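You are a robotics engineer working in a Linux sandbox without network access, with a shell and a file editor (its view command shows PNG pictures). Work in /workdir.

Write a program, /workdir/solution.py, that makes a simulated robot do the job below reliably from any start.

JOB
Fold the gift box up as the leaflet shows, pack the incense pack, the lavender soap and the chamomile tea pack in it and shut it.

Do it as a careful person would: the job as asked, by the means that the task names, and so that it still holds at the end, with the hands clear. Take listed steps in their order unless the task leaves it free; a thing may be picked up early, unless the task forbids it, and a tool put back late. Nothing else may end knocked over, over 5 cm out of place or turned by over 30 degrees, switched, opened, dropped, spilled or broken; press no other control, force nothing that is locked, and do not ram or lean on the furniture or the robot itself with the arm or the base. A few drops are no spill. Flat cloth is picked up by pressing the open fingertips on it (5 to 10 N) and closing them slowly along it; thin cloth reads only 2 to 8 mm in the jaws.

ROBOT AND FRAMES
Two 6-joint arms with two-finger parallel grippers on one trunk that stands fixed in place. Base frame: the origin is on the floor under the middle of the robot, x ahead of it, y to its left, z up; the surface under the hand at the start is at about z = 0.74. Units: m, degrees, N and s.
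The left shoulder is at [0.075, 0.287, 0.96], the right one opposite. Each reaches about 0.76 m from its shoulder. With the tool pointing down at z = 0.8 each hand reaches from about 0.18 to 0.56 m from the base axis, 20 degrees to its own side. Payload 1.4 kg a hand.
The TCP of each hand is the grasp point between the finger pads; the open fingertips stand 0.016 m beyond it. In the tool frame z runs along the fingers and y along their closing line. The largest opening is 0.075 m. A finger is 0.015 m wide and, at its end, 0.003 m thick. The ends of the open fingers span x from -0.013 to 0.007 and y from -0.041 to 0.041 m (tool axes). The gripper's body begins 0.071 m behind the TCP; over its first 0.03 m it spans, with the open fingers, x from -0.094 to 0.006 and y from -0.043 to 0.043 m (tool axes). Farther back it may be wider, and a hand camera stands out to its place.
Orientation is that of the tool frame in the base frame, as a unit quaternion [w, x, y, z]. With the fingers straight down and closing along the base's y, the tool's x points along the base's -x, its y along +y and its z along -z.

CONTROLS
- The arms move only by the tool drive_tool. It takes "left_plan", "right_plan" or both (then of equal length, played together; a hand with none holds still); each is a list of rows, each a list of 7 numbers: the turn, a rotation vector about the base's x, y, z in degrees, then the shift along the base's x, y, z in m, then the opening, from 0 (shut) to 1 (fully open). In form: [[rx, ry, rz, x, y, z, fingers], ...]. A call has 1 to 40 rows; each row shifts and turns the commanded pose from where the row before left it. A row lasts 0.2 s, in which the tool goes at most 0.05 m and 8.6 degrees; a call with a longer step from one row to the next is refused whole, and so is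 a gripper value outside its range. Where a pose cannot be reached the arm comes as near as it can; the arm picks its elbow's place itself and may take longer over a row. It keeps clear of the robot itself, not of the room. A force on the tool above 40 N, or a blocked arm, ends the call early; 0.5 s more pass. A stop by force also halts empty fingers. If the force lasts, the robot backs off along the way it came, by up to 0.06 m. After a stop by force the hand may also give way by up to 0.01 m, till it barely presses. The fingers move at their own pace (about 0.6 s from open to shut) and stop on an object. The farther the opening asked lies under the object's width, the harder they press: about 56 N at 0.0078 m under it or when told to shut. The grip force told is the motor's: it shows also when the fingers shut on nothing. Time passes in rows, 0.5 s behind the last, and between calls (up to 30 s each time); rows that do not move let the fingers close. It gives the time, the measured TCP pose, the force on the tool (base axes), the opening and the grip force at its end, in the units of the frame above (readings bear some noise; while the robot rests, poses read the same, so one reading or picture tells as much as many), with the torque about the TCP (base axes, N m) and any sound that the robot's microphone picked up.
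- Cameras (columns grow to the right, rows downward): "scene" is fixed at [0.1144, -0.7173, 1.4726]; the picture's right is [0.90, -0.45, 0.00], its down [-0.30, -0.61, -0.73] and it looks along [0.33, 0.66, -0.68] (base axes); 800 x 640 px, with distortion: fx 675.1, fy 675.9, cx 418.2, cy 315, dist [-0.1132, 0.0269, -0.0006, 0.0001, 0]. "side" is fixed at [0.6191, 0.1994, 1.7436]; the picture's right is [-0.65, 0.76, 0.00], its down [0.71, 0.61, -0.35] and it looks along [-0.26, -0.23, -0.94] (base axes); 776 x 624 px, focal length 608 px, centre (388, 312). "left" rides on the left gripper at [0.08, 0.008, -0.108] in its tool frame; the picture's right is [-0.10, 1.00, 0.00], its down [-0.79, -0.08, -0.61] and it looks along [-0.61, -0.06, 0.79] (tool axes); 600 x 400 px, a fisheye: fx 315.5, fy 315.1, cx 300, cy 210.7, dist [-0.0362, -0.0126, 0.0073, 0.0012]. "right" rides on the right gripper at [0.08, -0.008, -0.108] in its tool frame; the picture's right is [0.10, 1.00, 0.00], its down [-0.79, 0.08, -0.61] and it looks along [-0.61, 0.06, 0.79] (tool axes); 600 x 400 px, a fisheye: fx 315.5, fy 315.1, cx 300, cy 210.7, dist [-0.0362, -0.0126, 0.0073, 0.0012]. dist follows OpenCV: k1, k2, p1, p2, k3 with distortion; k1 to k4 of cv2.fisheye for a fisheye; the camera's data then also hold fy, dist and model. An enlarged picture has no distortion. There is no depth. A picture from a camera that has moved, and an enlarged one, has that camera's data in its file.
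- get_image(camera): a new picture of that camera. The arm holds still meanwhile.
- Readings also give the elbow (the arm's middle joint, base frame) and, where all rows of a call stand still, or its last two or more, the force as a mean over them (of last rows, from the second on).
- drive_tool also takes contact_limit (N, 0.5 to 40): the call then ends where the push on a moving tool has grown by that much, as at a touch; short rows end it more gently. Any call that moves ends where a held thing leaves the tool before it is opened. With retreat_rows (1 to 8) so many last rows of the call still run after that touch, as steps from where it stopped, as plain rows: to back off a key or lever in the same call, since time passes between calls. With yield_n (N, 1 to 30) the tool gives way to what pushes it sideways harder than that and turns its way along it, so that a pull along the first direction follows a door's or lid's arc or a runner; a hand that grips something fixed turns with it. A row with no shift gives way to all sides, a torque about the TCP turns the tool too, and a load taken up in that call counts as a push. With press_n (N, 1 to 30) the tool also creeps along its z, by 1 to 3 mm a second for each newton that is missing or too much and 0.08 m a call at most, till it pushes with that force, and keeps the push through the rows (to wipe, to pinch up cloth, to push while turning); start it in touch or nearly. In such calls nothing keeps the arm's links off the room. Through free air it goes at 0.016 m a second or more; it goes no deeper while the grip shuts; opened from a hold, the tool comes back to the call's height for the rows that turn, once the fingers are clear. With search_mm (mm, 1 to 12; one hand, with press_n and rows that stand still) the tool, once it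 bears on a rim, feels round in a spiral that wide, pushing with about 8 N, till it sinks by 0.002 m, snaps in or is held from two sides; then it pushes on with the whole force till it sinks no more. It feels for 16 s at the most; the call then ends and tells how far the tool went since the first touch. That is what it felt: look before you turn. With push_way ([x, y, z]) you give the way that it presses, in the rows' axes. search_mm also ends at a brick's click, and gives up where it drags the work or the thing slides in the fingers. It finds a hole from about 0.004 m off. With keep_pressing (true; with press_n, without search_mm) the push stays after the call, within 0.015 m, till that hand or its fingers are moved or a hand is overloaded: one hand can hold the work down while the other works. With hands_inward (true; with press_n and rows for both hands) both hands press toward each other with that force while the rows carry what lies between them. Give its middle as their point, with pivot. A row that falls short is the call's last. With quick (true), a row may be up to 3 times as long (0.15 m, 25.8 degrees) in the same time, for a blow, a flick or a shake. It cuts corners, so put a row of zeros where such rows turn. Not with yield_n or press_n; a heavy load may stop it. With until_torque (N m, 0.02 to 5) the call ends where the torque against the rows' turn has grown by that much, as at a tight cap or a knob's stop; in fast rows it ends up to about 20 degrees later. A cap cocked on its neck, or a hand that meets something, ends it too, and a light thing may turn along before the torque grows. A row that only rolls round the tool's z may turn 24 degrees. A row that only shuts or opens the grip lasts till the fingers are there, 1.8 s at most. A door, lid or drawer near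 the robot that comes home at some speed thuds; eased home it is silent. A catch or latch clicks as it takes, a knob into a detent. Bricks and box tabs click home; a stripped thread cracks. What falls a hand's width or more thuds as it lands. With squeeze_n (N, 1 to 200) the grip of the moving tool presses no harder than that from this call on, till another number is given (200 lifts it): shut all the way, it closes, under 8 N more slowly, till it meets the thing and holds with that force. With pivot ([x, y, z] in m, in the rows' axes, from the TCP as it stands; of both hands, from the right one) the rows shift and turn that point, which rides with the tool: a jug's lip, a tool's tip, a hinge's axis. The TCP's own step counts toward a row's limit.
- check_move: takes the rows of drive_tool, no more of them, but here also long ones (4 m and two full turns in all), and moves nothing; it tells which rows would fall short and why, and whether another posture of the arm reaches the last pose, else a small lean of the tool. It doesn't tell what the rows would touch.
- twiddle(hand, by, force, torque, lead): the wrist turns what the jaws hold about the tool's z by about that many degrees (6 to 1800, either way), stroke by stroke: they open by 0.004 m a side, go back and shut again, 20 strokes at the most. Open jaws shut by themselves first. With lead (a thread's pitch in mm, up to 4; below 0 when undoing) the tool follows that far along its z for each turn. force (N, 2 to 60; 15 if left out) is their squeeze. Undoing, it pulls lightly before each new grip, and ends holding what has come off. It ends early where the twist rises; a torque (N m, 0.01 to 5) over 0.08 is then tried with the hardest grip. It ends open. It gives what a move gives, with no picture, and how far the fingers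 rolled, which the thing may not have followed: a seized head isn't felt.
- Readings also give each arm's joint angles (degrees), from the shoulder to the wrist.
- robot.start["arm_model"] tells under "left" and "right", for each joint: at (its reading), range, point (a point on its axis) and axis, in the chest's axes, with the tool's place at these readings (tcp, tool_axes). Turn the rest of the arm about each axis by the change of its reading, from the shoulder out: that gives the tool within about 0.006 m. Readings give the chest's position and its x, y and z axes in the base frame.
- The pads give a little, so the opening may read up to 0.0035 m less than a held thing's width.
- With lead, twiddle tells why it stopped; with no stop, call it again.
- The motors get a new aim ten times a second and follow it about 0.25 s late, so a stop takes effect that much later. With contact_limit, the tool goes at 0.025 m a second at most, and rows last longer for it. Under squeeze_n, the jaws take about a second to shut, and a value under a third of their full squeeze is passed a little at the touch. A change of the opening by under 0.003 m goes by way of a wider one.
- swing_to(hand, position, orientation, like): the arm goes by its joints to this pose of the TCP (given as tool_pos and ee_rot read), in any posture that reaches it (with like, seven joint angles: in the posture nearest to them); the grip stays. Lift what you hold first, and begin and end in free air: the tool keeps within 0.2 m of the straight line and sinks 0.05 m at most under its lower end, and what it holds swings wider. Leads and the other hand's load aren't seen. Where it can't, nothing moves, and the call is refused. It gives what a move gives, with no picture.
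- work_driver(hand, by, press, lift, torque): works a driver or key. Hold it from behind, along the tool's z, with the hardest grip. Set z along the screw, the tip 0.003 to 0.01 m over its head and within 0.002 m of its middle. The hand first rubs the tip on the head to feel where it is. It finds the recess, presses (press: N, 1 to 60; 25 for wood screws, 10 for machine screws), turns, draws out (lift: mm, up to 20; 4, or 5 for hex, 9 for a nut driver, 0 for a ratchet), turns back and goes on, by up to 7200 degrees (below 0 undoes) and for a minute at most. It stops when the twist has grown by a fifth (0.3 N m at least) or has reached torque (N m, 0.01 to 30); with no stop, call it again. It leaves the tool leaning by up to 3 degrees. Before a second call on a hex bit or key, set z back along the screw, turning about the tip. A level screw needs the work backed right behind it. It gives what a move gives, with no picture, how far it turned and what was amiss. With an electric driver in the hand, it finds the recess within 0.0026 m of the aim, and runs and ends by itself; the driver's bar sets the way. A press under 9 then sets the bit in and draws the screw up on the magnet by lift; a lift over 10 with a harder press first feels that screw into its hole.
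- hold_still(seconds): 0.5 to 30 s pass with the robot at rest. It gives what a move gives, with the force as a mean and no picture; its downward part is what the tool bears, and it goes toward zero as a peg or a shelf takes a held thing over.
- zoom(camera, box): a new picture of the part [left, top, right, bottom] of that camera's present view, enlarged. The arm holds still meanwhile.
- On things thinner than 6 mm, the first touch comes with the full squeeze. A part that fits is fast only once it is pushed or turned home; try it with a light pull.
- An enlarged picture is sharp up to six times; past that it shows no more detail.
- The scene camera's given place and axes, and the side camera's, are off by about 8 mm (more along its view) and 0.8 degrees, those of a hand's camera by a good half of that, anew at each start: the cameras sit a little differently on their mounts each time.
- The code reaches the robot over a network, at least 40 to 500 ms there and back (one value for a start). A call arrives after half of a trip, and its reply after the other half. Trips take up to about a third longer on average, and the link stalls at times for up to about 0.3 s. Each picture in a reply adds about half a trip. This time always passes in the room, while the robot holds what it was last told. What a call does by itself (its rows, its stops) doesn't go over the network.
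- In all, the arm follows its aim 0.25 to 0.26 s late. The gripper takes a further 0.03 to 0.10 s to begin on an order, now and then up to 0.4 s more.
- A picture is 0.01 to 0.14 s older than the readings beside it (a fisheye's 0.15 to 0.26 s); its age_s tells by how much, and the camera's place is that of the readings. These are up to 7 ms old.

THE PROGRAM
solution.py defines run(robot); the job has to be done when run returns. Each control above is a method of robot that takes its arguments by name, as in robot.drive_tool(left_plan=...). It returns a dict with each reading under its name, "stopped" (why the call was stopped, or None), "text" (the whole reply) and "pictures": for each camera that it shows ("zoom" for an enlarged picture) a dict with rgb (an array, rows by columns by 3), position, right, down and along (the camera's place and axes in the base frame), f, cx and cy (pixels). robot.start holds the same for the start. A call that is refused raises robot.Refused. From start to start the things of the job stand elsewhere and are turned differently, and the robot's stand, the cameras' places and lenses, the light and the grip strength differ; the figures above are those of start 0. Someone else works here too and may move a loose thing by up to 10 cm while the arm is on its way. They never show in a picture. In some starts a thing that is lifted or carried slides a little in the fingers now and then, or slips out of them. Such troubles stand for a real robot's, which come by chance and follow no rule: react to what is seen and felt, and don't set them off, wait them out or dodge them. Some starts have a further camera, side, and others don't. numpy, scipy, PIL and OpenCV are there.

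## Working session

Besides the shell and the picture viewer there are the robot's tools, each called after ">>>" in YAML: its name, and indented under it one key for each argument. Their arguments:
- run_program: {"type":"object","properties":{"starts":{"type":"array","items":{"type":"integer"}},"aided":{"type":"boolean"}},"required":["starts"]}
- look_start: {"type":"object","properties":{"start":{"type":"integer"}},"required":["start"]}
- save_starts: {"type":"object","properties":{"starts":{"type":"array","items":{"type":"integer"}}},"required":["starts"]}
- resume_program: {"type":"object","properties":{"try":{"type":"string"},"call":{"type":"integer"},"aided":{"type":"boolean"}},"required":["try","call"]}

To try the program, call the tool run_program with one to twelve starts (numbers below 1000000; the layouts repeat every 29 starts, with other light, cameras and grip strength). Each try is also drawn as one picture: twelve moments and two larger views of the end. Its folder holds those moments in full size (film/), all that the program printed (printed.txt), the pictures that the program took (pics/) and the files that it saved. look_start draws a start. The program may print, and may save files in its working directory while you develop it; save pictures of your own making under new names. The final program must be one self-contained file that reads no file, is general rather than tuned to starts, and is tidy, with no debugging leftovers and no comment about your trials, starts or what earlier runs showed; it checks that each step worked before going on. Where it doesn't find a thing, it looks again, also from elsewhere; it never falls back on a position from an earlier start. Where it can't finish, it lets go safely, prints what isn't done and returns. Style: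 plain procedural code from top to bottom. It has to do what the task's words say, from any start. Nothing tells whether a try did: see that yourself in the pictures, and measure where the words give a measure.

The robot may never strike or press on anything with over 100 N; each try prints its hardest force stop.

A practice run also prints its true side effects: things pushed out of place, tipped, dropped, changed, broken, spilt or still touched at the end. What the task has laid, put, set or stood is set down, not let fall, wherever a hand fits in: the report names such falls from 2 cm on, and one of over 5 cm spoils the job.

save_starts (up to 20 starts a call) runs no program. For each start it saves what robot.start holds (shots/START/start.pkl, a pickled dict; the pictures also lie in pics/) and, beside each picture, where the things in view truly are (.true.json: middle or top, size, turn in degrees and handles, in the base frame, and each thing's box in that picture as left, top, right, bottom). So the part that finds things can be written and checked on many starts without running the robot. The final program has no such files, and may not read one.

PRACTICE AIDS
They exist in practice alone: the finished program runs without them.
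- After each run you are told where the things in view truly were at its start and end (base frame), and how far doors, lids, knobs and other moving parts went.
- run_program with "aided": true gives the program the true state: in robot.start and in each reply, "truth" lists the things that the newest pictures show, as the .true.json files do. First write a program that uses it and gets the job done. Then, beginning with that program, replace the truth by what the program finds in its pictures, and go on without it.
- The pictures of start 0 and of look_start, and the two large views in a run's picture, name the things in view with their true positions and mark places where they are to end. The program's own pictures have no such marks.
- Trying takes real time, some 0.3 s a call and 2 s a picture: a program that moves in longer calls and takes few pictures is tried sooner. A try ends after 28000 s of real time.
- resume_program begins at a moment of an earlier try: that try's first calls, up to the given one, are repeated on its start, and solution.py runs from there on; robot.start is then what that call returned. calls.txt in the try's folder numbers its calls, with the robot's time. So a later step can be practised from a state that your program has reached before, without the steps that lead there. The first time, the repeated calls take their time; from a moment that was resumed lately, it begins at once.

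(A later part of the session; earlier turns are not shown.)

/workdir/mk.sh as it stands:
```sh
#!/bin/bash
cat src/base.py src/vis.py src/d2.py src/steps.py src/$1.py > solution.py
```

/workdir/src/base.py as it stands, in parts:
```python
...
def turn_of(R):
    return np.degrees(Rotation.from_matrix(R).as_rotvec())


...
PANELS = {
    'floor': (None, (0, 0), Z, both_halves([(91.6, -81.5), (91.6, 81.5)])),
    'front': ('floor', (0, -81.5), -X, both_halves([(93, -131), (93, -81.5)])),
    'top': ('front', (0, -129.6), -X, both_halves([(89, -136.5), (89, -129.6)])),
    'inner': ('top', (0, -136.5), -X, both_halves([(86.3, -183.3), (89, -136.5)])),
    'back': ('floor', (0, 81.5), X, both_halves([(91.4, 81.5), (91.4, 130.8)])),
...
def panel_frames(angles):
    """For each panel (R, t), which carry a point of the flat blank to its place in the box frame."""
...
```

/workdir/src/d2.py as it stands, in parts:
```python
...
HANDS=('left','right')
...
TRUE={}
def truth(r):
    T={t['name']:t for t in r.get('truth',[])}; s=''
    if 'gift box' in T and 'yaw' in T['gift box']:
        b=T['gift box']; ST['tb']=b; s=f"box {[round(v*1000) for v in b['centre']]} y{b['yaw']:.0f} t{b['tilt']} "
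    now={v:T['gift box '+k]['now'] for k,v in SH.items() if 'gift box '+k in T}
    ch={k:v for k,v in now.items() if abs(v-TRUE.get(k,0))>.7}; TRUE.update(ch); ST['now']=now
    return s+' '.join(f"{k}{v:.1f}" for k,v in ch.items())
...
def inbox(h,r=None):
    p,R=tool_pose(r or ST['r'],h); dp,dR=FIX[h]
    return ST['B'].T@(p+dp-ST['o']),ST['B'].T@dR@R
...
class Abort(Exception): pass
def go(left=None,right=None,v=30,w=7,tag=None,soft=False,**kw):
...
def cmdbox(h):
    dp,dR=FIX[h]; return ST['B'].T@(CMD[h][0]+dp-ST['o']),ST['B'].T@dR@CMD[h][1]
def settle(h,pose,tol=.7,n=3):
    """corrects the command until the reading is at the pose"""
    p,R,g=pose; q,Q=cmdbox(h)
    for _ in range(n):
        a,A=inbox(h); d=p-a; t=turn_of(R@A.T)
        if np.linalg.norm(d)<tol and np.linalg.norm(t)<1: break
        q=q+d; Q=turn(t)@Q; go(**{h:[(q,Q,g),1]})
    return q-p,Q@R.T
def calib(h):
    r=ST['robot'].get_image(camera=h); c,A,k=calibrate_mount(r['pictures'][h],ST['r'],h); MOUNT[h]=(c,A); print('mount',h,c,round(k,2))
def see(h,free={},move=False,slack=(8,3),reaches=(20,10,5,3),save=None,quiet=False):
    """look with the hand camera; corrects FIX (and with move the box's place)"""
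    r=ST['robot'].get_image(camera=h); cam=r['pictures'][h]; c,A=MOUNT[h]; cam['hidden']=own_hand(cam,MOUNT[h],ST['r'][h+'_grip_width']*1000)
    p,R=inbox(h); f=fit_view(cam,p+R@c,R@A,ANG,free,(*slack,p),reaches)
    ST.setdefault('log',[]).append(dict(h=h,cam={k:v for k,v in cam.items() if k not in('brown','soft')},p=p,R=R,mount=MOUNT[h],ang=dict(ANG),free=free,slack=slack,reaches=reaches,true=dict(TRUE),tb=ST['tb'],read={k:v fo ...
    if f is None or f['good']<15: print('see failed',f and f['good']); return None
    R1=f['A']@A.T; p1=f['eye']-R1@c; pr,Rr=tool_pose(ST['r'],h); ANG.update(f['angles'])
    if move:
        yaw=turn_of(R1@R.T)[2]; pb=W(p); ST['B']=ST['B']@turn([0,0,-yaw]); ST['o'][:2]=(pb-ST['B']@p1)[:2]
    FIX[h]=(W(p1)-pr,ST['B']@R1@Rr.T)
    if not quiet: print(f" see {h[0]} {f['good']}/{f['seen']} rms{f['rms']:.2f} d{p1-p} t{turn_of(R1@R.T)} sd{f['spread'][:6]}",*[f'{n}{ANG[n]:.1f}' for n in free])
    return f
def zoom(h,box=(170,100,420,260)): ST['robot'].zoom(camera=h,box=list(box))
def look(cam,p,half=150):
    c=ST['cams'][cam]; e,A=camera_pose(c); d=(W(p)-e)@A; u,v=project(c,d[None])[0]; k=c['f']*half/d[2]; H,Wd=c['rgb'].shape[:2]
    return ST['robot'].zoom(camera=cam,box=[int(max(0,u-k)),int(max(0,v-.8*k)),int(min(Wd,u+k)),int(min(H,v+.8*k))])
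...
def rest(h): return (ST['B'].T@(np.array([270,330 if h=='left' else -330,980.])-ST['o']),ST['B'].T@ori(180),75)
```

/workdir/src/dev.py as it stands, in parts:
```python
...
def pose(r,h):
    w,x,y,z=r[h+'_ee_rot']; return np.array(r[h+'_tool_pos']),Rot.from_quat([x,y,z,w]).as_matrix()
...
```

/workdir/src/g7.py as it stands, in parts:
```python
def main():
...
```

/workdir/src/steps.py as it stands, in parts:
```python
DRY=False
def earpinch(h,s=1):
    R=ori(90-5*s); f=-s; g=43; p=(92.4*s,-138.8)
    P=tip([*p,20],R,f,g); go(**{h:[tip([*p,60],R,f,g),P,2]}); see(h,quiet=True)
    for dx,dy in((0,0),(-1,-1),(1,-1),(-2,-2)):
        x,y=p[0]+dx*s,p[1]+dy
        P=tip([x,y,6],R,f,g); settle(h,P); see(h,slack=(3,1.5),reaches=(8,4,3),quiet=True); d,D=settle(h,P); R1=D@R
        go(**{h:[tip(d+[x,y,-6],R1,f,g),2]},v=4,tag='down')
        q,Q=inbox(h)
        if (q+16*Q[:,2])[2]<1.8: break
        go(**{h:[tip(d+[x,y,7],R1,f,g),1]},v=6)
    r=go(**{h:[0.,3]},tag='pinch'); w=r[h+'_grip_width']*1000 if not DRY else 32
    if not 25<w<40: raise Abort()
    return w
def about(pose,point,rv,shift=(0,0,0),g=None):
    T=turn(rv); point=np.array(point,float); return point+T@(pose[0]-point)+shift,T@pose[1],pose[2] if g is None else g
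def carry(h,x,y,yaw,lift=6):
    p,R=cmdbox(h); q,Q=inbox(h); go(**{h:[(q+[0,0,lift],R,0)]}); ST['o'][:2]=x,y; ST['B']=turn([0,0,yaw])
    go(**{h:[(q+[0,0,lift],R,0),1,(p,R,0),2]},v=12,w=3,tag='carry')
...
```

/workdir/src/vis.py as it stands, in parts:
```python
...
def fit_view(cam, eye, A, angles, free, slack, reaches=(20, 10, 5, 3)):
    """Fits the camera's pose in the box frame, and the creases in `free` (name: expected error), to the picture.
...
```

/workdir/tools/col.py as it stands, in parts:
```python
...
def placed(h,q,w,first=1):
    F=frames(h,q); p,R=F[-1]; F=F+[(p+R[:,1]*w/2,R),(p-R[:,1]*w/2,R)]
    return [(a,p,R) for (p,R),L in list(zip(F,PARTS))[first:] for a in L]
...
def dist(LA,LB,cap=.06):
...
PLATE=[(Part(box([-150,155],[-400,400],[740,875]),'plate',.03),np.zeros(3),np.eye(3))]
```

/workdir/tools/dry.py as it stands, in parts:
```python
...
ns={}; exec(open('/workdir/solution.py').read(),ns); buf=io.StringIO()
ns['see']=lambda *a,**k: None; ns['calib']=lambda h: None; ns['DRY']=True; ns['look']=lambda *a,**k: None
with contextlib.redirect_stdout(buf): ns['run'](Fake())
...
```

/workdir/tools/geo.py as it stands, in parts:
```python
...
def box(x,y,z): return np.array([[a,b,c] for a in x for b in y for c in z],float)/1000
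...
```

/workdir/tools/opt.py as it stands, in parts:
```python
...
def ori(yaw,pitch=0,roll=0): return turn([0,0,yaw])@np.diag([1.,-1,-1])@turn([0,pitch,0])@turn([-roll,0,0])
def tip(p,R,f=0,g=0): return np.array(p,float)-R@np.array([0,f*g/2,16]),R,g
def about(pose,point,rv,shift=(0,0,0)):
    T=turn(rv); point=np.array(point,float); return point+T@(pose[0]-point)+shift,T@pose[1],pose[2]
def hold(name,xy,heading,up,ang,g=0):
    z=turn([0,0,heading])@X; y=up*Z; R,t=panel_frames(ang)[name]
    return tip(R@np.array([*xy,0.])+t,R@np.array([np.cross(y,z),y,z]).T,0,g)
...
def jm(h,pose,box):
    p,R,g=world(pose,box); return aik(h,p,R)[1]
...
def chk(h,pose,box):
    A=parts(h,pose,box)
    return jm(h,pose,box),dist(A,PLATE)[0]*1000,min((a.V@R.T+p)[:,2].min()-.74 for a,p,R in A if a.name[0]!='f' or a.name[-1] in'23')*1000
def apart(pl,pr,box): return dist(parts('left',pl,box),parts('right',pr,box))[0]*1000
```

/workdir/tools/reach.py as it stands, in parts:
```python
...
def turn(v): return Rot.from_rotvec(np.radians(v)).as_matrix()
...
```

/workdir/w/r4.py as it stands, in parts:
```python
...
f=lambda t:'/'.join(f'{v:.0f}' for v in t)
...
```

```bash
cd /workdir
cat w/r4.py; cat > w/r5.py <<'E'
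exec(open('/workdir/tools/opt.py').read())
import itertools
ear=tip([92.4,-138.8,0],ori(85),-1,32)
def best(name,f,grid,n=6):
    res=[]
    for b in itertools.product(*grid):
        r=f(*b)
        if r is not None: res.append((round(min(r)),b,np.round(r).astype(int).tolist()))
    res.sort(key=lambda t:-t[0]); print(name); [print('  ',r) for r in res[:n]]
def p1(cx,cy,yaw,pit,a):
    b=(cx,cy,yaw); pr=about(ear,[93,0,-4],[0,-a,0]); pl=hold('side+',(111,35),180+pit,-1,{'side+':a},30)
    j=jm('right',pr,b),jm('left',pl,b),jm('right',ear,b)
    if min(j)<2: return
    return (*j,apart(pl,pr,b)/2)
best('p1',p1,[range(290,371,20),range(-90,31,30),(0,6,12,18),(35,45),(50,55)])
def p2(cx,cy,yaw,pit):
    b=(cx,cy,yaw); pl=hold('side+',(111,35),180+pit,-1,{'side+':157})
    if jm('left',pl,b)<2: return
    j,p,t=chk('left',pl,b); return j,p/2,t*2
best('p2',p2,[range(330,411,20),range(-90,31,30),(-10,0,10,20),(35,)])
def p3(cx,cy,yaw,tilt,lift,pr_):
    b=(cx,cy,yaw); T=lambda P,t: about(P,[91.6,0,0],[0,t,0],[0,0,lift])
    pl=T(hold('side+',(111,35),215,-1,{'side+':82}),tilt); pr=T(hold('side-',(-111,-30),pr_,-1,{},50),tilt)
    if min(jm('left',pl,b),jm('right',pr,b))<2: return
    j,p,t=chk('right',pr,b); return jm('left',pl,b),j,p/2,apart(pl,pr,b)/2
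best('p3',p3,[range(330,411,20),range(-60,31,30),(-10,0,10,20),(25,35,45),(0,40),(35,)])
def p4(cx,cy,yaw,pit):
    b=(cx,cy,yaw); pr=hold('side-',(-111,-30),pit,-1,{'side-':157})
    if jm('right',pr,b)<0: return
    j,p,t=chk('right',pr,b); return j,p/2,t*2
best('p4',p4,[range(290,391,20),range(-90,31,30),(-20,-10,0,10),(35,)])
E
time python3 w/r5.py
```

```text
exec(open('/workdir/tools/opt.py').read())
import itertools
f=lambda t:'/'.join(f'{v:.0f}' for v in t)
E=lambda a: about(tip([92.4,-139,0],ori(85),-1,32),[93,0,0],[0,-a,0])
print('handover: R ear0, ear55 | L at 55 for pitch 25,35,45')
for b in itertools.product((325,345,365),(-60,-30,0),(0,8)):
    print(b,f([jm('right',E(0),b)]),f(chk('right',E(55),b)),'|',*[f([jm('left',hold('side+',(110,40),180+p,-1,{'side+':55},30),b)]) for p in(25,35,45)],'| L150',*[f(chk('left',hold('side+',(112,40),180+p,-1,{'side+':150}),b)) for p in(25,35,45)],'| R near 150',*[f(chk('right',hold('side-',(-112,-30),p,-1,{'side-':150}),b)) for p in(20,35)])
p1
   (30, (330, -90, 18, 35, 50), [31, 35, 32, 30])
   (30, (330, -90, 18, 45, 50), [31, 32, 32, 30])
   (30, (350, -90, 18, 45, 50), [32, 32, 32, 30])
   (30, (370, -90, 18, 45, 50), [32, 32, 33, 30])
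   (30, (370, -90, 18, 45, 55), [31, 35, 33, 30])
   (29, (370, -60, 18, 45, 50), [29, 31, 29, 30])
p2
   (-10, (330, -90, -10, 35), [8, 8, -10])
   (-10, (330, -90, 0, 35), [9, 0, -10])
   (-10, (330, -90, 10, 35), [13, -5, -10])
   (-10, (330, -90, 20, 35), [21, -10, -10])
   (-10, (330, -60, -10, 35), [3, 6, -10])
   (-10, (330, -60, 0, 35), [3, -1, -10])
p3
   (13, (330, -60, 20, 45, 40, 35), [13, 18, 30, 30])
   (13, (330, -30, 20, 45, 0, 35), [13, 13, 21, 30])
   (12, (350, 30, 20, 35, 40, 35), [14, 12, 19, 30])
   (11, (370, 30, 20, 35, 0, 35), [12, 11, 11, 30])
   (10, (330, -60, 20, 45, 0, 35), [17, 10, 21, 30])
   (10, (330, 30, 20, 35, 40, 35), [20, 10, 15, 30])
p4
   (-10, (290, -90, -20, 35), [22, 18, -10])
   (-10, (290, -60, -20, 35), [19, 18, -10])
   (-10, (290, -30, -20, 35), [17, 18, -10])
   (-10, (290, -30, -10, 35), [22, 21, -10])
   (-10, (290, 0, -20, 35), [17, 18, -10])
   (-10, (290, 0, -10, 35), [19, 20, -10])
real	0m4.759s
user	0m3.756s
sys	0m0.334s
```

```bash
cd /workdir; python3 - <<'E'
s=open('src/d2.py').read()
s=s.replace("""*[f'{n}{ANG[n]:.1f}' for n in free])""","""*[f'{n}{ANG[n]:.1f}({TRUE.get(n,0):.0f})' for n in free])""")
s=s.replace("""d{p1-p} t{turn_of(R1@R.T)} sd{f['spread'][:6]}\"""","""d{(p1-p).round()} t{turn_of(R1@R.T).round()}\"""")
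s+='''
OFF={h:np.zeros(3) for h in HANDS}
def track(gain=.7,limit=30,tag=None,keep=False,v=12,**ways):
    """follows the waypoints with the reading, not with the command"""
    if not keep:
        for h in ways: OFF[h]=np.zeros(3)
    n=len(next(iter(ways.values())))
    for k in range(n):
        r=go(**{h:[(w[k][0]+OFF[h],*w[k][1:]),1] for h,w in ways.items()},v=v,tag=tag if k==n-1 else None)
        for h,w in ways.items():
            o=OFF[h]+gain*(w[k][0]-inbox(h)[0]); OFF[h]=o*min(1,limit/(np.linalg.norm(o)+1e-9))
    return r
def wait(t,tag='wait'):
    r=ST['robot'].hold_still(seconds=float(t)); ST['r']=r; print(tag,truth(r))
'''
open('src/d2.py','w').write(s)
s=open('src/steps.py').read()
s+='''
def hold(name,xy,heading,up,ang,g=0,off=0):
    z=turn([0,0,heading])@X; y=up*Z; R,t=panel_frames(ang)[name]
    return tip(R@np.array([*xy,off])+t,R@np.array([np.cross(y,z),y,z]).T,0,g)
def shifted(P,d,g=None): return P[0]+d,P[1],P[2] if g is None else g
def back(P,d,g=None): return shifted(P,-d*P[1][:,2],g)
def far(A,Xc=91.6,Zc=1.4,g=0): return shifted(hold('side+',(111,35),215,-1,{'side+':A},g),np.array([Xc-91.6,0,Zc-1.4]))
def stepA():
    go(left=rest('left'),right=[tip([0,-20,110],ori(200),g=75),2]); calib('right'); see('right')
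    go(right=[tip([60,-120,110],ori(120),g=60)],left=[tip([0,150,130],ori(170),g=75),2]); calib('left')
    w=earpinch('right'); carry('right',345,-70,15); see('right',move=True)
    P=(*cmdbox('right'),0)
    go(right=[about(P,[93,0,-4],[0,-a,0],[0,0,-4]) for a in np.linspace(0,55,5)[1:]]+[2],tag='roll')
    ANG['side+']=52
    go(left=[tip([90,120,110],ori(100,-25),g=50),back(far(55,g=40),65),2]); see('left',free={'side+':6,'ear+':5},slack=(12,3))
    a=ANG['side+']; P=far(a,g=36); go(left=[P,1],v=12); settle('left',P,n=2); go(left=[0.,3],tag='pinch'); zoom('left')
    go(right=[w+8.,2],tag='open'); q,Q=cmdbox('right')
    go(right=[(q+[0,-15,18],Q,w+8),(q+[0,-35,25],Q,w+8),tip([110,-190,70],ori(90,0,30),g=50),tip([30,-260,140],ori(170),g=60),rest('right')],tag='off')
def tablefold():
    Xf=lambda t: -139.8+60*t/74
    go(left=[far(t+55,Xf(t)+231*np.cos(np.radians(t)),max(1.4,231*np.sin(np.radians(t))-2)) for t in(10,20,30,40,50,60,67,74)]+[2],v=20,w=5,tag='up')
    look('scene',[0,0,90],220)
    go(left=[far(137,Xf(74)+56,195),1],v=8,tag='down1')
    go(left=[far(145,Xf(74)+48,165),2],v=8,tag='down2'); wait(4)
    look('scene',[0,0,90],220)
    go(left=[far(130,Xf(74)+60,205),far(100,30,150),far(80,80,70),far(70,91.6,0),far(90,91.6,-4),far(112,91.6,-5),2],v=20,w=5,tag='laid'); wait(4)
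    go(left=[far(85),40.,2,back(far(80,g=40),70),1],tag='rel')
'''
open('src/steps.py','w').write(s)
open('src/g8.py','w').write('''def main():
    stepA(); tablefold(); look('scene',[0,0,20],220)
''')
E
./mk.sh g8; python3 tools/dry.py 5
```

```text
dry ok 6 t0 
```

>>> run_program:
  starts: [5]
  aided: true

```text
start 5: the program ran to its end; ended at 92 s after 48 calls; force stops 0; side effects: none; picture: runs/040_start5/film.png
truly, at the start (base frame, m): gift box middle [0.361, -0.039, 0.741], turned 6.0 degrees; incense pack middle [0.547, -0.284, 0.75], turned -116.0 degrees; gift box inside top [0.361, -0.037, 0.743], turned 6.0 degrees; lavender soap middle [0.608, 0.24, 0.75], turned -173.0 degrees; chamomile tea pack middle [0.499, 0.307, 0.75], turned -33.0 degrees; gift box wall top middle [0.374, -0.172, 0.741], turned to -0.0 degrees (shut 90.0, open 0.0); gift box front wall middle [0.371, -0.144, 0.741], turned to -0.0 degrees (shut 90.0, open 0.0); gift box inner wall middle [0.377, -0.198, 0.741], turned to 0.0 degrees (shut 90.0, open 0.0); gift box left front ear middle [0.257, -0.157, 0.741], turned to -0.0 degrees (shut 90.0, open 0.0); gift box right front ear middle [0.487, -0.135, 0.741], turned to -0.0 degrees (shut 90.0, open 0.0); gift box left side middle [0.246, -0.051, 0.741], turned to 0.0 degrees (shut 90.0, open 0.0); gift box right side middle [0.476, -0.028, 0.741], turned to 0.0 degrees (shut 90.0, open 0.0); gift box back wall middle [0.35, 0.066, 0.741], turned to -0.0 degrees (shut 90.0, open 0.0); gift box left back ear middle [0.236, 0.054, 0.741], turned to 0.0 degrees (shut 90.0, open 0.0); gift box right back ear middle [0.465, 0.077, 0.741], turned to 0.0 degrees (shut 90.0, open 0.0); gift box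 lid flap middle [0.331, 0.262, 0.741], turned to 0.0 degrees (shut 90.0, open 0.0)
truly, at the end (base frame, m): gift box middle [0.362, -0.075, 0.741], turned 16.0 degrees; incense pack middle [0.547, -0.284, 0.75], turned -116.0 degrees; gift box inside top [0.362, -0.073, 0.743], turned 16.0 degrees; lavender soap middle [0.608, 0.24, 0.75], turned -173.0 degrees; chamomile tea pack middle [0.499, 0.307, 0.75], turned -33.0 degrees; gift box right back ear middle [0.43, 0.055, 0.763], turned to 0.2 degrees (shut 90.0, open 0.0); gift box right side middle [0.46, -0.046, 0.763], turned to 63.9 degrees (shut 90.0, open 0.0); gift box back wall middle [0.332, 0.027, 0.741], turned to 0.0 degrees (shut 90.0, open 0.0); gift box right lid wing middle [0.404, 0.156, 0.742], turned to 0.0 degrees (shut 90.0, open 0.0); gift box lid middle [0.304, 0.123, 0.741], turned to -0.0 degrees (shut 90.0, open 0.0); gift box right front ear middle [0.491, -0.149, 0.763], turned to -0.7 degrees (shut 90.0, open 0.0); gift box front wall middle [0.392, -0.176, 0.742], turned to 0.1 degrees (shut 90.0, open 0.0); gift box left back ear middle [0.222, -0.007, 0.742], turned to 0.6 degrees (shut 90.0, open 0.0); gift box left side middle [0.251, -0.107, 0.742], turned to 1.2 degrees (shut 90.0, open 0.0); gift box lid flap middle [0.277, 0.215, 0.741], turned to 0.0 degrees (shut 90.0, open 0.0); gift box wall top middle [0.4, -0.202, 0.742], turned to 0.1 degrees (shut 90.0, open 0.0)
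truly, parts that move: gift box wall top turns from 90 (shut) to 0 (open) degrees: -0 at the start, -0 to 0.1 on the way, 0.1 at the end; gift box front wall turns from 90 (shut) to 0 (open) degrees: -0 at the start, -0.2 to 0.1 on the way, 0.1 at the end; gift box inner wall turns from 90 (shut) to 0 (open) degrees: 0 at the start, 0 to 0.1 on the way, 0.1 at the end; gift box left front ear turns from 90 (shut) to 0 (open) degrees: -0 at the start, -0 to -0 on the way, 0 at the end; gift box right front ear turns from 90 (shut) to 0 (open) degrees: -0 at the start, -6.1 to -0 on the way, -0.7 at the end; gift box left side turns from 90 (shut) to 0 (open) degrees: 0 at the start, 0 to 2.6 on the way, 1.2 at the end; gift box right side turns from 90 (shut) to 0 (open) degrees: 0 at the start, -0.8 to 110.7 on the way, 63.9 at the end; gift box back wall turns from 90 (shut) to 0 (open) degrees: -0 at the start, -1.4 to 0.4 on the way, 0 at the end
mount right [  77.    -5.7 -105.2] 0.54
 see r 187/187 rms0.26 d[ 1. -1. -1.] t[3. 1. 4.]
mount left [  78.3    6.7 -109.4] 0.3
down    r e[ 2 -0 6] a0 F[ 0 -1 1] T[-0 5 1] w43.1 g0 tip[ 118 -140  4] | box [360, -39, 741] y5 t0 
down    r e[ 1 -0 5] a0 F[2 1 2] T[-3 -3 -3] w43.1 g0 tip[ 116 -142  0] | box [360, -39, 742] y5 t0 
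pinch   r e[ 1 -0 6] a0 F[ 1 -0 1] T[-2 9 -2] w32.4 g57 tip[ 116 -141  1] | box [363, -40, 741] y6 t0 
carry   r e[ 0 -1 5] a1 F[-1 1 1] T[-4 0 -9] w32.4 g57 tip[ 115 -142  0] | box [348, -70, 742] y15 t0 
 see r 55/56 rms0.35 d[-4.  0.  0.] t[ 0. -0. -0.]
  lost 9 10
roll    r e[-0 0 1] a0 F[ 1 0 -0] T[ 1 -2 1] w0.0 g44 tip[ 104 -141  8] | box [345, -80, 742] y22 t0 side+22.4
 see l 36/46 rms0.54 d[-9.  5.  1.] t[-1. -3. -3.] side+51.1(22) ear+0.3(0)
pinch   l e[-5 1 21] a4 F[-0 1 4] T[12 22 -1] w2.1 g57 tip[95 32 31] | box [340, -78, 742] y19 t0 side+44.6 ear+-5.8
open    r e[ 9 0 16] a4 F[-1 1 2] T[ 0 -6 3] w39.8 g0 tip[ 114 -141  24] | box [340, -78, 742] y19 t0 
off     r e[ 2 -1 1] a0 F[ 2 -2 1] T[-1 3 -7] w73.0 g0 tip[-142 -232 225] | box [340, -78, 742] y19 t0 ear+-0.8
up      l e[-3 -3 2] a1 F[ 0 -1 1] T[-11 17 -7] w2.0 g57 tip[-32 32 237] | box [304, -82, 865] y15 t64 side-2.6 side+61.5 back-1.4 lid-0.8
down1   l e[ 7 -1 18] a3 F[ 1 -0 3] T[16 6 1] w2.0 g57 tip[-31 34 227] | box [309, -78, 863] y17 t62 side+75.4
down2   l e[ 1 -3 8] a2 F[ 0 -0 0] T[-11  6 -2] w2.0 g57 tip[-47 32 184] | box [277, -91, 835] y18 t47 side+94.7
wait box [277, -91, 834] y18 t47 
laid    l e[ 3 -13 21] a3 F[-2 0 6] T[30 20 8] w2.0 g57 tip[88 22 35] | box [367, -77, 741] y17 t0 side-1.2 side+110.6 back0.1 lid-0.1
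wait box [367, -77, 741] y17 t0 
rel     l e[-1 2 -2] a1 F[ 1 -1 -1] T[ 0 -2 3] w39.9 g0 tip[104 77 75] | box [362, -75, 741] y16 t0 side+63.9
```

View /workdir/runs/040_start5/film.png

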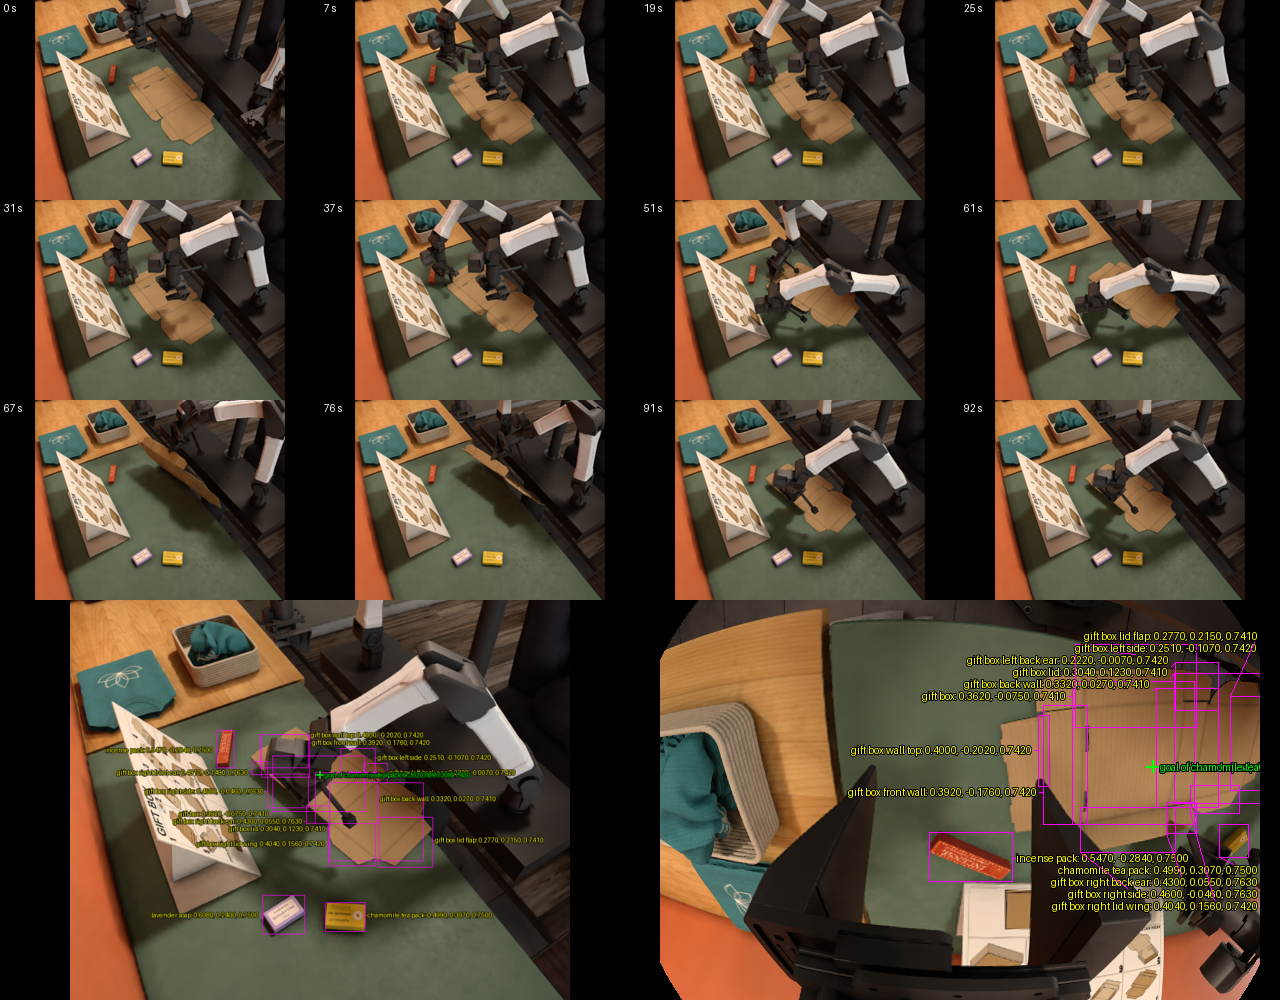

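```bash
cd /workdir
python3 - <<'E'
s=open('src/d2.py').read()
s=s.replace("save=None,quiet=False):","tries=[{}],quiet=False):")
s=s.replace("""f=fit_view(cam,p+R@c,R@A,ANG,free,(*slack,p),reaches)
""","""f=max((fit_view(cam,p+R@c,R@A,{**ANG,**t},free,(*slack,p),reaches) for t in tries),key=lambda f: f['good'] if f else 0)
""")
open('src/d2.py','w').write(s)
s=open('src/steps.py').read()
s=s[:s.index('def far(')]
s=s.replace('''def earpinch(h,s=1):''','''def earpinch(h,s=1):''')
s+='''
FINGERS=np.array([(x,k*np.interp(z,[-33,-11,16],[15,6.5,2.3]),z) for z in np.arange(16,-33,-1.5) for k in(1,-1) for x in np.linspace(6.5,np.interp(z,[-33,-11,16],[-58,-34,-5.5]),6)])
def touch(name,xy,ang,R,low=2.5,gap=0):
    """pose of the shut hand that touches the panel's outer face, its tip beside xy"""
    F,t=panel_frames({**ANG,**ang})[name]; P=(FINGERS-16*Z)@R.T@F+[*xy,0]; c=np.array(PANELS[name][3]); e=np.roll(c,-1,0)-c; d=P[:,None,:2]-c
    over=(e[:,0]*d[...,1]-e[:,1]*d[...,0]>=0).all(1)
    p=F@[*xy,-1.4-gap-P[over,2].max()]+t-16*R[:,2]; p[2]+=max(0,low-(p+FINGERS@R.T)[:,2].min())
    return p,R,0
OWN={'left':1,'right':-1}
def holder_ori(h): return ori(180,-15,-25*OWN[h])
def holder(h,x,y,depth=24):
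    R=holder_ori(h); go(**{h:[tip([x,y,70],R),tip([x,y,12],R)]},v=25); go(**{h:[tip([x,y,-depth],R),1]},v=8,tag='hold')
def unhold(h):
    p,R=inbox(h); go(**{h:[(p+[0,0,5],holder_ori(h),0),(p+[0,0,80],holder_ori(h),0)]},v=15)
def side_ori(h,s,incl,pitch=35): return turn([0,s*(90-incl),0])@ori(90*OWN[h],-pitch)
def push_side(h,s,a0,top=150,dwell=8):
    n='side'+'+-'[s<0]; P=lambda a: touch(n,(s*(91.6+35),35*OWN[h]),{n:a},side_ori(h,s,np.clip(a+20,45,90)))
    track(**{h:[P(a) for a in np.linspace(a0,90,4)]},tag='to90')
    track(**{h:[P(a) for a in (105,120,135,top,top,top)]},keep=True,tag='top'); wait(dwell)
    go(**{h:[P(125),P(95),shifted(P(80),[s*8,0,0]),shifted(P(80),[s*10,0,60])]},v=12,tag='rel'); ANG[n]=.6*top
def stepA():
    go(left=rest('left'),right=[tip([0,-20,110],ori(200),g=75),2]); calib('right'); see('right')
    go(right=[tip([60,-120,110],ori(120),g=60)],left=[tip([0,150,130],ori(170),g=75),2]); calib('left')
    w=earpinch('right'); carry('right',345,-70,15)
    P=(*cmdbox('right'),0)
    for a in(20,35,50): go(right=[about(P,[93,0,-4],[0,-a,0],[0,0,0])],w=4,tag='roll')
    wait(4)
    go(right=[w+8.,2],tag='open'); q,Q=cmdbox('right')
    go(right=[(q+[0,-15,18],Q,w+8),(q+[0,-35,25],Q,w+8),tip([110,-190,70],ori(90,0,30),g=50),tip([30,-120,110],ori(170),g=60),tip([0,-45,80],holder_ori('right'),g=60),2],tag='off')
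def stepB():
    see('right',free={'side+':8},move=True,slack=(10,4),tries=[{'side+':a} for a in(10,25,40)])
    holder('right',0,-45)
    h='left'; P=touch('side+',(126.6,35),{},side_ori(h,1,45)); Q=shifted(P,[28,0,0])
    go(left=[tip([110,120,110],ori(100,-25)),shifted(Q,[0,0,25],40),2]); see(h,free={'side+':3},slack=(10,4))
    P=touch('side+',(126.6,35),{},side_ori(h,1,45)); Q=shifted(P,[28,0,0])
    go(left=[0.,1]); track(left=[shifted(Q,[0,0,8]),Q,P],tag='under'); zoom(h)
    push_side(h,1,ANG['side+']+10); unhold('right')
'''
open('src/steps.py','w').write(s)
open('src/g8.py','w').write('''def main():
    stepA(); stepB()
''')
E
sed -i "s/ns\['see'\]=lambda \*a,\*\*k: None;/ns['see']=lambda *a,**k: ns['ANG'].update(k['tries'][len(k['tries'])\/\/2]) if 'tries' in k else None;/" tools/dry.py
./mk.sh g8; python3 tools/dry.py 5
```

```text
call 17 after hold      joints (-57, 'left', 16, [20.0, 89.0, 14.0, 90.0, 37.0, -46.0])
call 18 after hold      joints (-57, 'left', 0, [20.0, 89.0, 14.0, 90.0, 37.0, -46.0])
call 19 after hold      joints (-57, 'left', 0, [20.0, 90.0, 14.0, 90.0, 37.0, -46.0])
call 20 after hold      joints (-58, 'left', 0, [20.0, 92.0, 14.0, 88.0, 37.0, -46.0])
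call 21 after hold      joints (-49, 'left', 0, [21.0, 92.0, 14.0, 87.0, 36.0, -46.0])
call 23 after under     joints (-16, 'left', 0, [23.0, 90.0, 14.0, 81.0, 39.0, -42.0])
dry ok 6 t0 
```

```bash
cd /workdir; cat > tools/opt2.py <<'E'
import sys,itertools; sys.path.insert(0,'/workdir/tools')
from col import *
for f in('base','vis','d2','steps'): exec(open(f'/workdir/src/{f}.py').read())
def world(pose,box):
    B=turn([0,0,box[2]]); return (np.array([box[0],box[1],740.])+B@pose[0])/1000,B@pose[1],pose[2]/1000
def jm(h,pose,box):
    p,R,g=world(pose,box); return aik(h,p,R)[1]
def parts(h,pose,box):
    p,R,g=world(pose,box); return placed(h,aik(h,p,R)[0],g,2)
def plate(h,pose,box): return dist(parts(h,pose,box),PLATE)[0]*1000
def table(h,pose,box): return min((a.V@R.T+p)[:,2].min()-.74 for a,p,R in parts(h,pose,box) if a.name[0]!='f' or a.name[-1] in'23')*1000
def apart(pl,pr,box): return dist(parts('left',pl,box),parts('right',pr,box))[0]*1000
def best(name,f,grid,n=6):
    res=[]
    for b in itertools.product(*grid):
        r=f(*b)
        if r is not None: res.append((round(min(r)),b,np.round(r).astype(int).tolist()))
    res.sort(key=lambda t:-t[0]); print(name); [print('  ',r) for r in res[:n]]
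E
cat > w/r6.py <<'E'
exec(open('/workdir/tools/opt2.py').read())
ear=tip([92.4,-138.8,0],ori(85),-1,32); roll=about(ear,[93,0,-4],[0,-50,0])
for h in HANDS:
  def f(cx,cy,yaw,inc,pit):
    b=(cx,cy,yaw); P=touch('side+',(126.6,35*OWN[h]),{'side+':22},side_ori(h,1,inc,pit)); Q=shifted(P,[22,0,5]); T=touch('side+',(126.6,35*OWN[h]),{'side+':150},side_ori(h,1,90,35))
    r=jm(h,Q,b),jm(h,T,b),jm('right',ear,b),jm('right',roll,b)
    if min(r)<0: return
    return (*r,table(h,P,b)*2)
  best(h,f,[range(290,351,20),range(-150,31,30),range(-20,31,10),(50,55),(35,45)],8)
def f(cx,cy,yaw,inc,pit):
    h='right'; b=(cx,cy,yaw); P=touch('side-',(-126.6,-35),{'side-':25},side_ori(h,-1,inc,pit)); Q=shifted(P,[-22,0,5])
    L=hold('side+',(111,35),215,-1,{'side+':80})
    r=jm(h,Q,b),jm('left',L,b)
    if min(r)<5: return
    return (*r,plate(h,Q,b)/2,table(h,P,b)*2)
best('near',f,[range(330,411,20),range(-90,61,30),range(0,41,10),(50,55),(35,45)],10)
E
python3 w/r6.py
```

```text
left
   (40, (330, -150, 30, 55, 35), [43, 72, 40, 41, 56])
   (39, (330, -150, 30, 50, 35), [39, 72, 40, 41, 50])
   (39, (330, -120, 30, 55, 35), [42, 65, 39, 41, 56])
   (38, (330, -120, 30, 50, 35), [38, 65, 39, 41, 50])
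   (38, (330, -90, 30, 50, 35), [38, 59, 38, 40, 50])
   (38, (330, -90, 30, 55, 35), [42, 59, 38, 40, 56])
   (36, (310, -150, 30, 50, 35), [39, 68, 44, 36, 50])
   (36, (310, -150, 30, 55, 35), [44, 68, 44, 36, 56])
right
   (8, (330, -90, -10, 55, 45), [8, 50, 11, 10, 20])
   (8, (350, -150, -20, 55, 45), [10, 47, 13, 8, 20])
   (7, (290, -30, 0, 55, 45), [9, 52, 9, 7, 20])
   (7, (310, -90, -10, 55, 35), [7, 45, 11, 7, 56])
   (7, (310, -90, -10, 55, 45), [15, 45, 11, 7, 20])
   (6, (290, -60, 0, 55, 45), [6, 49, 14, 10, 20])
   (6, (310, -120, -10, 55, 45), [10, 44, 16, 6, 20])
   (5, (310, -150, -10, 55, 45), [5, 44, 22, 6, 20])
near
   (20, (410, 60, 30, 55, 45), [21, 57, 20, 20])
   (19, (410, 30, 30, 55, 45), [19, 58, 20, 20])
   (18, (390, 60, 40, 50, 35), [18, 58, 18, 50])
   (18, (390, 60, 40, 55, 35), [18, 58, 21, 56])
   (16, (410, 60, 30, 55, 35), [19, 57, 16, 56])
   (15, (410, 30, 30, 50, 45), [16, 58, 17, 15])
   (15, (410, 30, 30, 55, 35), [15, 58, 16, 56])
   (15, (410, 60, 30, 50, 45), [18, 57, 15, 15])
   (15, (410, 60, 40, 50, 35), [15, 60, 26, 50])
   (15, (410, 60, 40, 55, 35), [15, 60, 24, 56])
```

```bash
cd /workdir; cat > w/r7.py <<'E'
exec(open('/workdir/tools/opt2.py').read())
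ear=tip([-92.4,-138.8,0],ori(95),1,32); roll=about(ear,[-93,0,-4],[0,50,0])
fe=tip([92.4,-138.8,0],ori(85),-1,32); fr=about(fe,[93,0,-4],[0,-50,0])
for b in itertools.product((320,350,380),(-130,-90,-50),(0,10,20,30)):
    P=touch('side-',(-126.6,-35),{'side-':25},side_ori('right',-1,72,35)); Q=shifted(P,[-12,0,3])
    F=touch('side+',(126.6,35),{'side+':25},side_ori('left',1,70,35)); G=shifted(F,[12,0,3])
    print(b,'near',*[round(v) for v in(jm('right',ear,b),jm('right',roll,b),plate('right',ear,b))],'push',round(jm('right',Q,b)),round(plate('right',Q,b)),'| far',round(jm('right',fe,b)),round(jm('right',fr,b)),'push',round(jm('left',G,b)))
E
python3 w/r7.py
```

```text
(320, -130, 0) near 13 20 13 push -14 -53 | far 25 15 push -38
(320, -130, 10) near 21 15 33 push -11 -46 | far 32 22 push 19
(320, -130, 20) near 29 10 46 push 0 -34 | far 39 30 push 46
(320, -130, 30) near 38 6 53 push -21 -24 | far 42 38 push 57
(320, -90, 0) near 13 20 13 push -7 -53 | far 19 15 push -20
(320, -90, 10) near 20 14 35 push -9 -46 | far 26 22 push 31
(320, -90, 20) near 29 8 38 push -3 -34 | far 33 30 push 52
(320, -90, 30) near 38 3 52 push 0 -24 | far 40 38 push 55
(320, -50, 0) near 10 19 13 push 1 -53 | far 13 12 push 8
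(320, -50, 10) near 22 12 31 push -3 -46 | far 21 21 push 39
(320, -50, 20) near 30 6 43 push -1 -34 | far 28 28 push 50
(320, -50, 30) near 38 0 58 push 6 -24 | far 35 35 push 53
(350, -130, 0) near 20 14 42 push -8 -30 | far 25 21 push -65
(350, -130, 10) near 28 9 55 push -4 -26 | far 32 29 push -20
(350, -130, 20) near 37 4 60 push 5 -18 | far 39 37 push 33
(350, -130, 30) near 46 -1 60 push -19 -1 | far 35 45 push 55
(350, -90, 0) near 20 14 40 push -3 -30 | far 19 19 push -47
(350, -90, 10) near 27 8 57 push -3 -26 | far 27 27 push 8
(350, -90, 20) near 36 2 60 push 4 -18 | far 34 33 push 41
(350, -90, 30) near 45 -4 60 push -1 -1 | far 34 40 push 54
(350, -50, 0) near 13 14 41 push 4 -30 | far 14 13 push -32
(350, -50, 10) near 29 7 58 push 2 -26 | far 21 21 push 21
(350, -50, 20) near 37 0 60 push 5 -18 | far 29 29 push 47
(350, -50, 30) near 46 -7 60 push 14 -1 | far 31 35 push 52
(380, -130, 0) near 27 9 60 push -2 -8 | far 25 25 push -92
(380, -130, 10) near 35 2 60 push 3 -3 | far 32 32 push -47
(380, -130, 20) near 44 -3 60 push 5 11 | far 34 38 push 12
(380, -130, 30) near 54 -10 60 push -18 27 | far 26 45 push 43
(380, -90, 0) near 26 8 60 push 2 -8 | far 19 20 push -75
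(380, -90, 10) near 35 2 60 push 4 -3 | far 27 27 push -32
(380, -90, 20) near 44 -5 60 push 11 10 | far 33 34 push 24
(380, -90, 30) near 53 -13 60 push -3 23 | far 22 40 push 49
(380, -50, 0) near 16 8 60 push 8 -8 | far 14 14 push -61
(380, -50, 10) near 32 0 60 push 8 -3 | far 22 22 push -19
(380, -50, 20) near 44 -8 60 push 12 11 | far 30 29 push 32
(380, -50, 30) near 54 -17 60 push 12 28 | far 13 36 push 52
```

```bash
cd /workdir; python3 - <<'E'
s=open('src/steps.py').read()
s=s[:s.index('def side_ori(')]
a=s.index('def earpinch'); b=s.index('def about(')
s=s[:a]+'''def earpinch(h,s=1):
    R=ori(90-5*s); f=-s; g=43; p=(92.9*s,-139.2)
    P=tip([*p,20],R,f,g); go(**{h:[tip([*p,60],R,f,g),P,2]}); see(h,quiet=True,move=True)
    for dx,dy in((0,0),(-1,-1),(1,-1),(-2,-2)):
        x,y=p[0]+dx*s,p[1]+dy
        P=tip([x,y,8],R,f,g); settle(h,P); see(h,slack=(3,1.5),reaches=(8,4,3),quiet=True); d,D=settle(h,tip([x,y,4.5],R,f,g),tol=.5); R1=D@R
        go(**{h:[tip(d+[x,y,-6],R1,f,g),2]},v=4,tag='down')
        q,Q=inbox(h)
        if (q+16*Q[:,2])[2]<1.8: break
        go(**{h:[tip(d+[x,y,9],R1,f,g),1]},v=6)
    r=go(**{h:[0.,3]},tag='pinch'); w=r[h+'_grip_width']*1000 if not DRY else 32
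    if not 25<w<40: raise Abort()
    return w
'''+s[b:]
s+='''def side_ori(h,s,incl,pitch=35): return turn([0,s*(90-incl),0])@ori(90*OWN[h],-pitch)
def push_side(h,s,top=150,dwell=8,incl=70):
    n='side'+'+-'[s<0]; P=lambda a: touch(n,(s*(91.6+35),35*OWN[h]),{n:a},side_ori(h,s,np.clip(a+20,incl,90)))
    go(**{h:[shifted(P(ANG[n]),[0,0,100],40),shifted(P(ANG[n]),[12*s,0,35],40),2]}); see(h,free={n:3},slack=(10,4)); a0=ANG[n]
    go(**{h:[0.,1]}); track(**{h:[shifted(P(a0),[12*s,0,12]),shifted(P(a0),[10*s,0,0]),P(a0)]},tag='under')
    track(**{h:[P(a) for a in np.linspace(a0,90,6)[1:]]},keep=True,tag='to90')
    track(**{h:[P(a) for a in (105,120,135,top,top,top)]},keep=True,tag='top'); wait(dwell)
    go(**{h:[P(125),P(95),shifted(P(80),[s*8,0,0]),shifted(P(80),[s*10,0,60])]},v=12,tag='rel'); ANG[n]=.6*top
def ear_roll(h,s):
    w=earpinch(h,s); P=(*cmdbox(h),0)
    for a in(20,35,50): go(**{h:[about(P,[93*s,0,-4],[0,-a*s,0])]},w=4,tag='roll')
    wait(4)
    go(**{h:[w+8.,2]},tag='open'); q,Q=cmdbox(h)
    go(**{h:[(q+[0,-15,18],Q,w+8),(q+[0,-35,25],Q,w+8),tip([100*s,-190,70],ori(90,0,30*s),g=50)]},tag='off'); ANG['side'+'+-'[s<0]]=28
def drag(x,y,yaw,depth=10):
    at=lambda h,z: tip([0,55*OWN[h],z],holder_ori(h))
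    go(**{h:[at(h,70),at(h,12)] for h in HANDS}); go(**{h:[at(h,-depth),1] for h in HANDS},v=8,tag='press')
    o,B=ST['o'].copy(),ST['B']; t=turn_of(turn([0,0,yaw])@B.T); G=np.array([x,y,740.]); ways={h:[] for h in HANDS}
    for f in np.linspace(0,1,7)[1:]:
        for h in HANDS: ways[h].append(about(at(h,-depth),[0,0,0],t*f,B.T@(G-o)*f))
    go(**{h:ways[h]+[2] for h in HANDS},v=10,w=3,tag='drag'); ST['o'],ST['B']=G,turn([0,0,yaw])
    go(**{h:[(inbox(h)[0]+[0,0,5],holder_ori(h),0),at(h,80)] for h in HANDS},v=15,tag='dragged')
def stepA():
    go(**{h:[tip([0,75*OWN[h],90],holder_ori(h),g=75),2] for h in HANDS})
    for h in HANDS: calib(h); see(h)
    drag(320,-110,10); see('right',move=True,slack=(20,6),reaches=(40,20,10,5,3))
    go(left=rest('left'),right=[tip([60,-120,110],ori(120),g=60)])
    ear_roll('right',1); ear_roll('right',-1)
    go(right=[tip([-20,-120,110],ori(150),g=60),tip([0,-45,80],holder_ori('right'),g=60),2])
def stepB():
    see('right',free={'side+':8,'side-':8},move=True,slack=(10,4),tries=[{'side+':a,'side-':a} for a in(10,25,40)])
    holder('right',0,-45); go(left=tip([110,120,130],ori(110,-25))); push_side('left',1); unhold('right')
'''
open('src/steps.py','w').write(s)
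E
./mk.sh g8; python3 tools/dry.py 5
```

```text
dry ok 6 t0 
```

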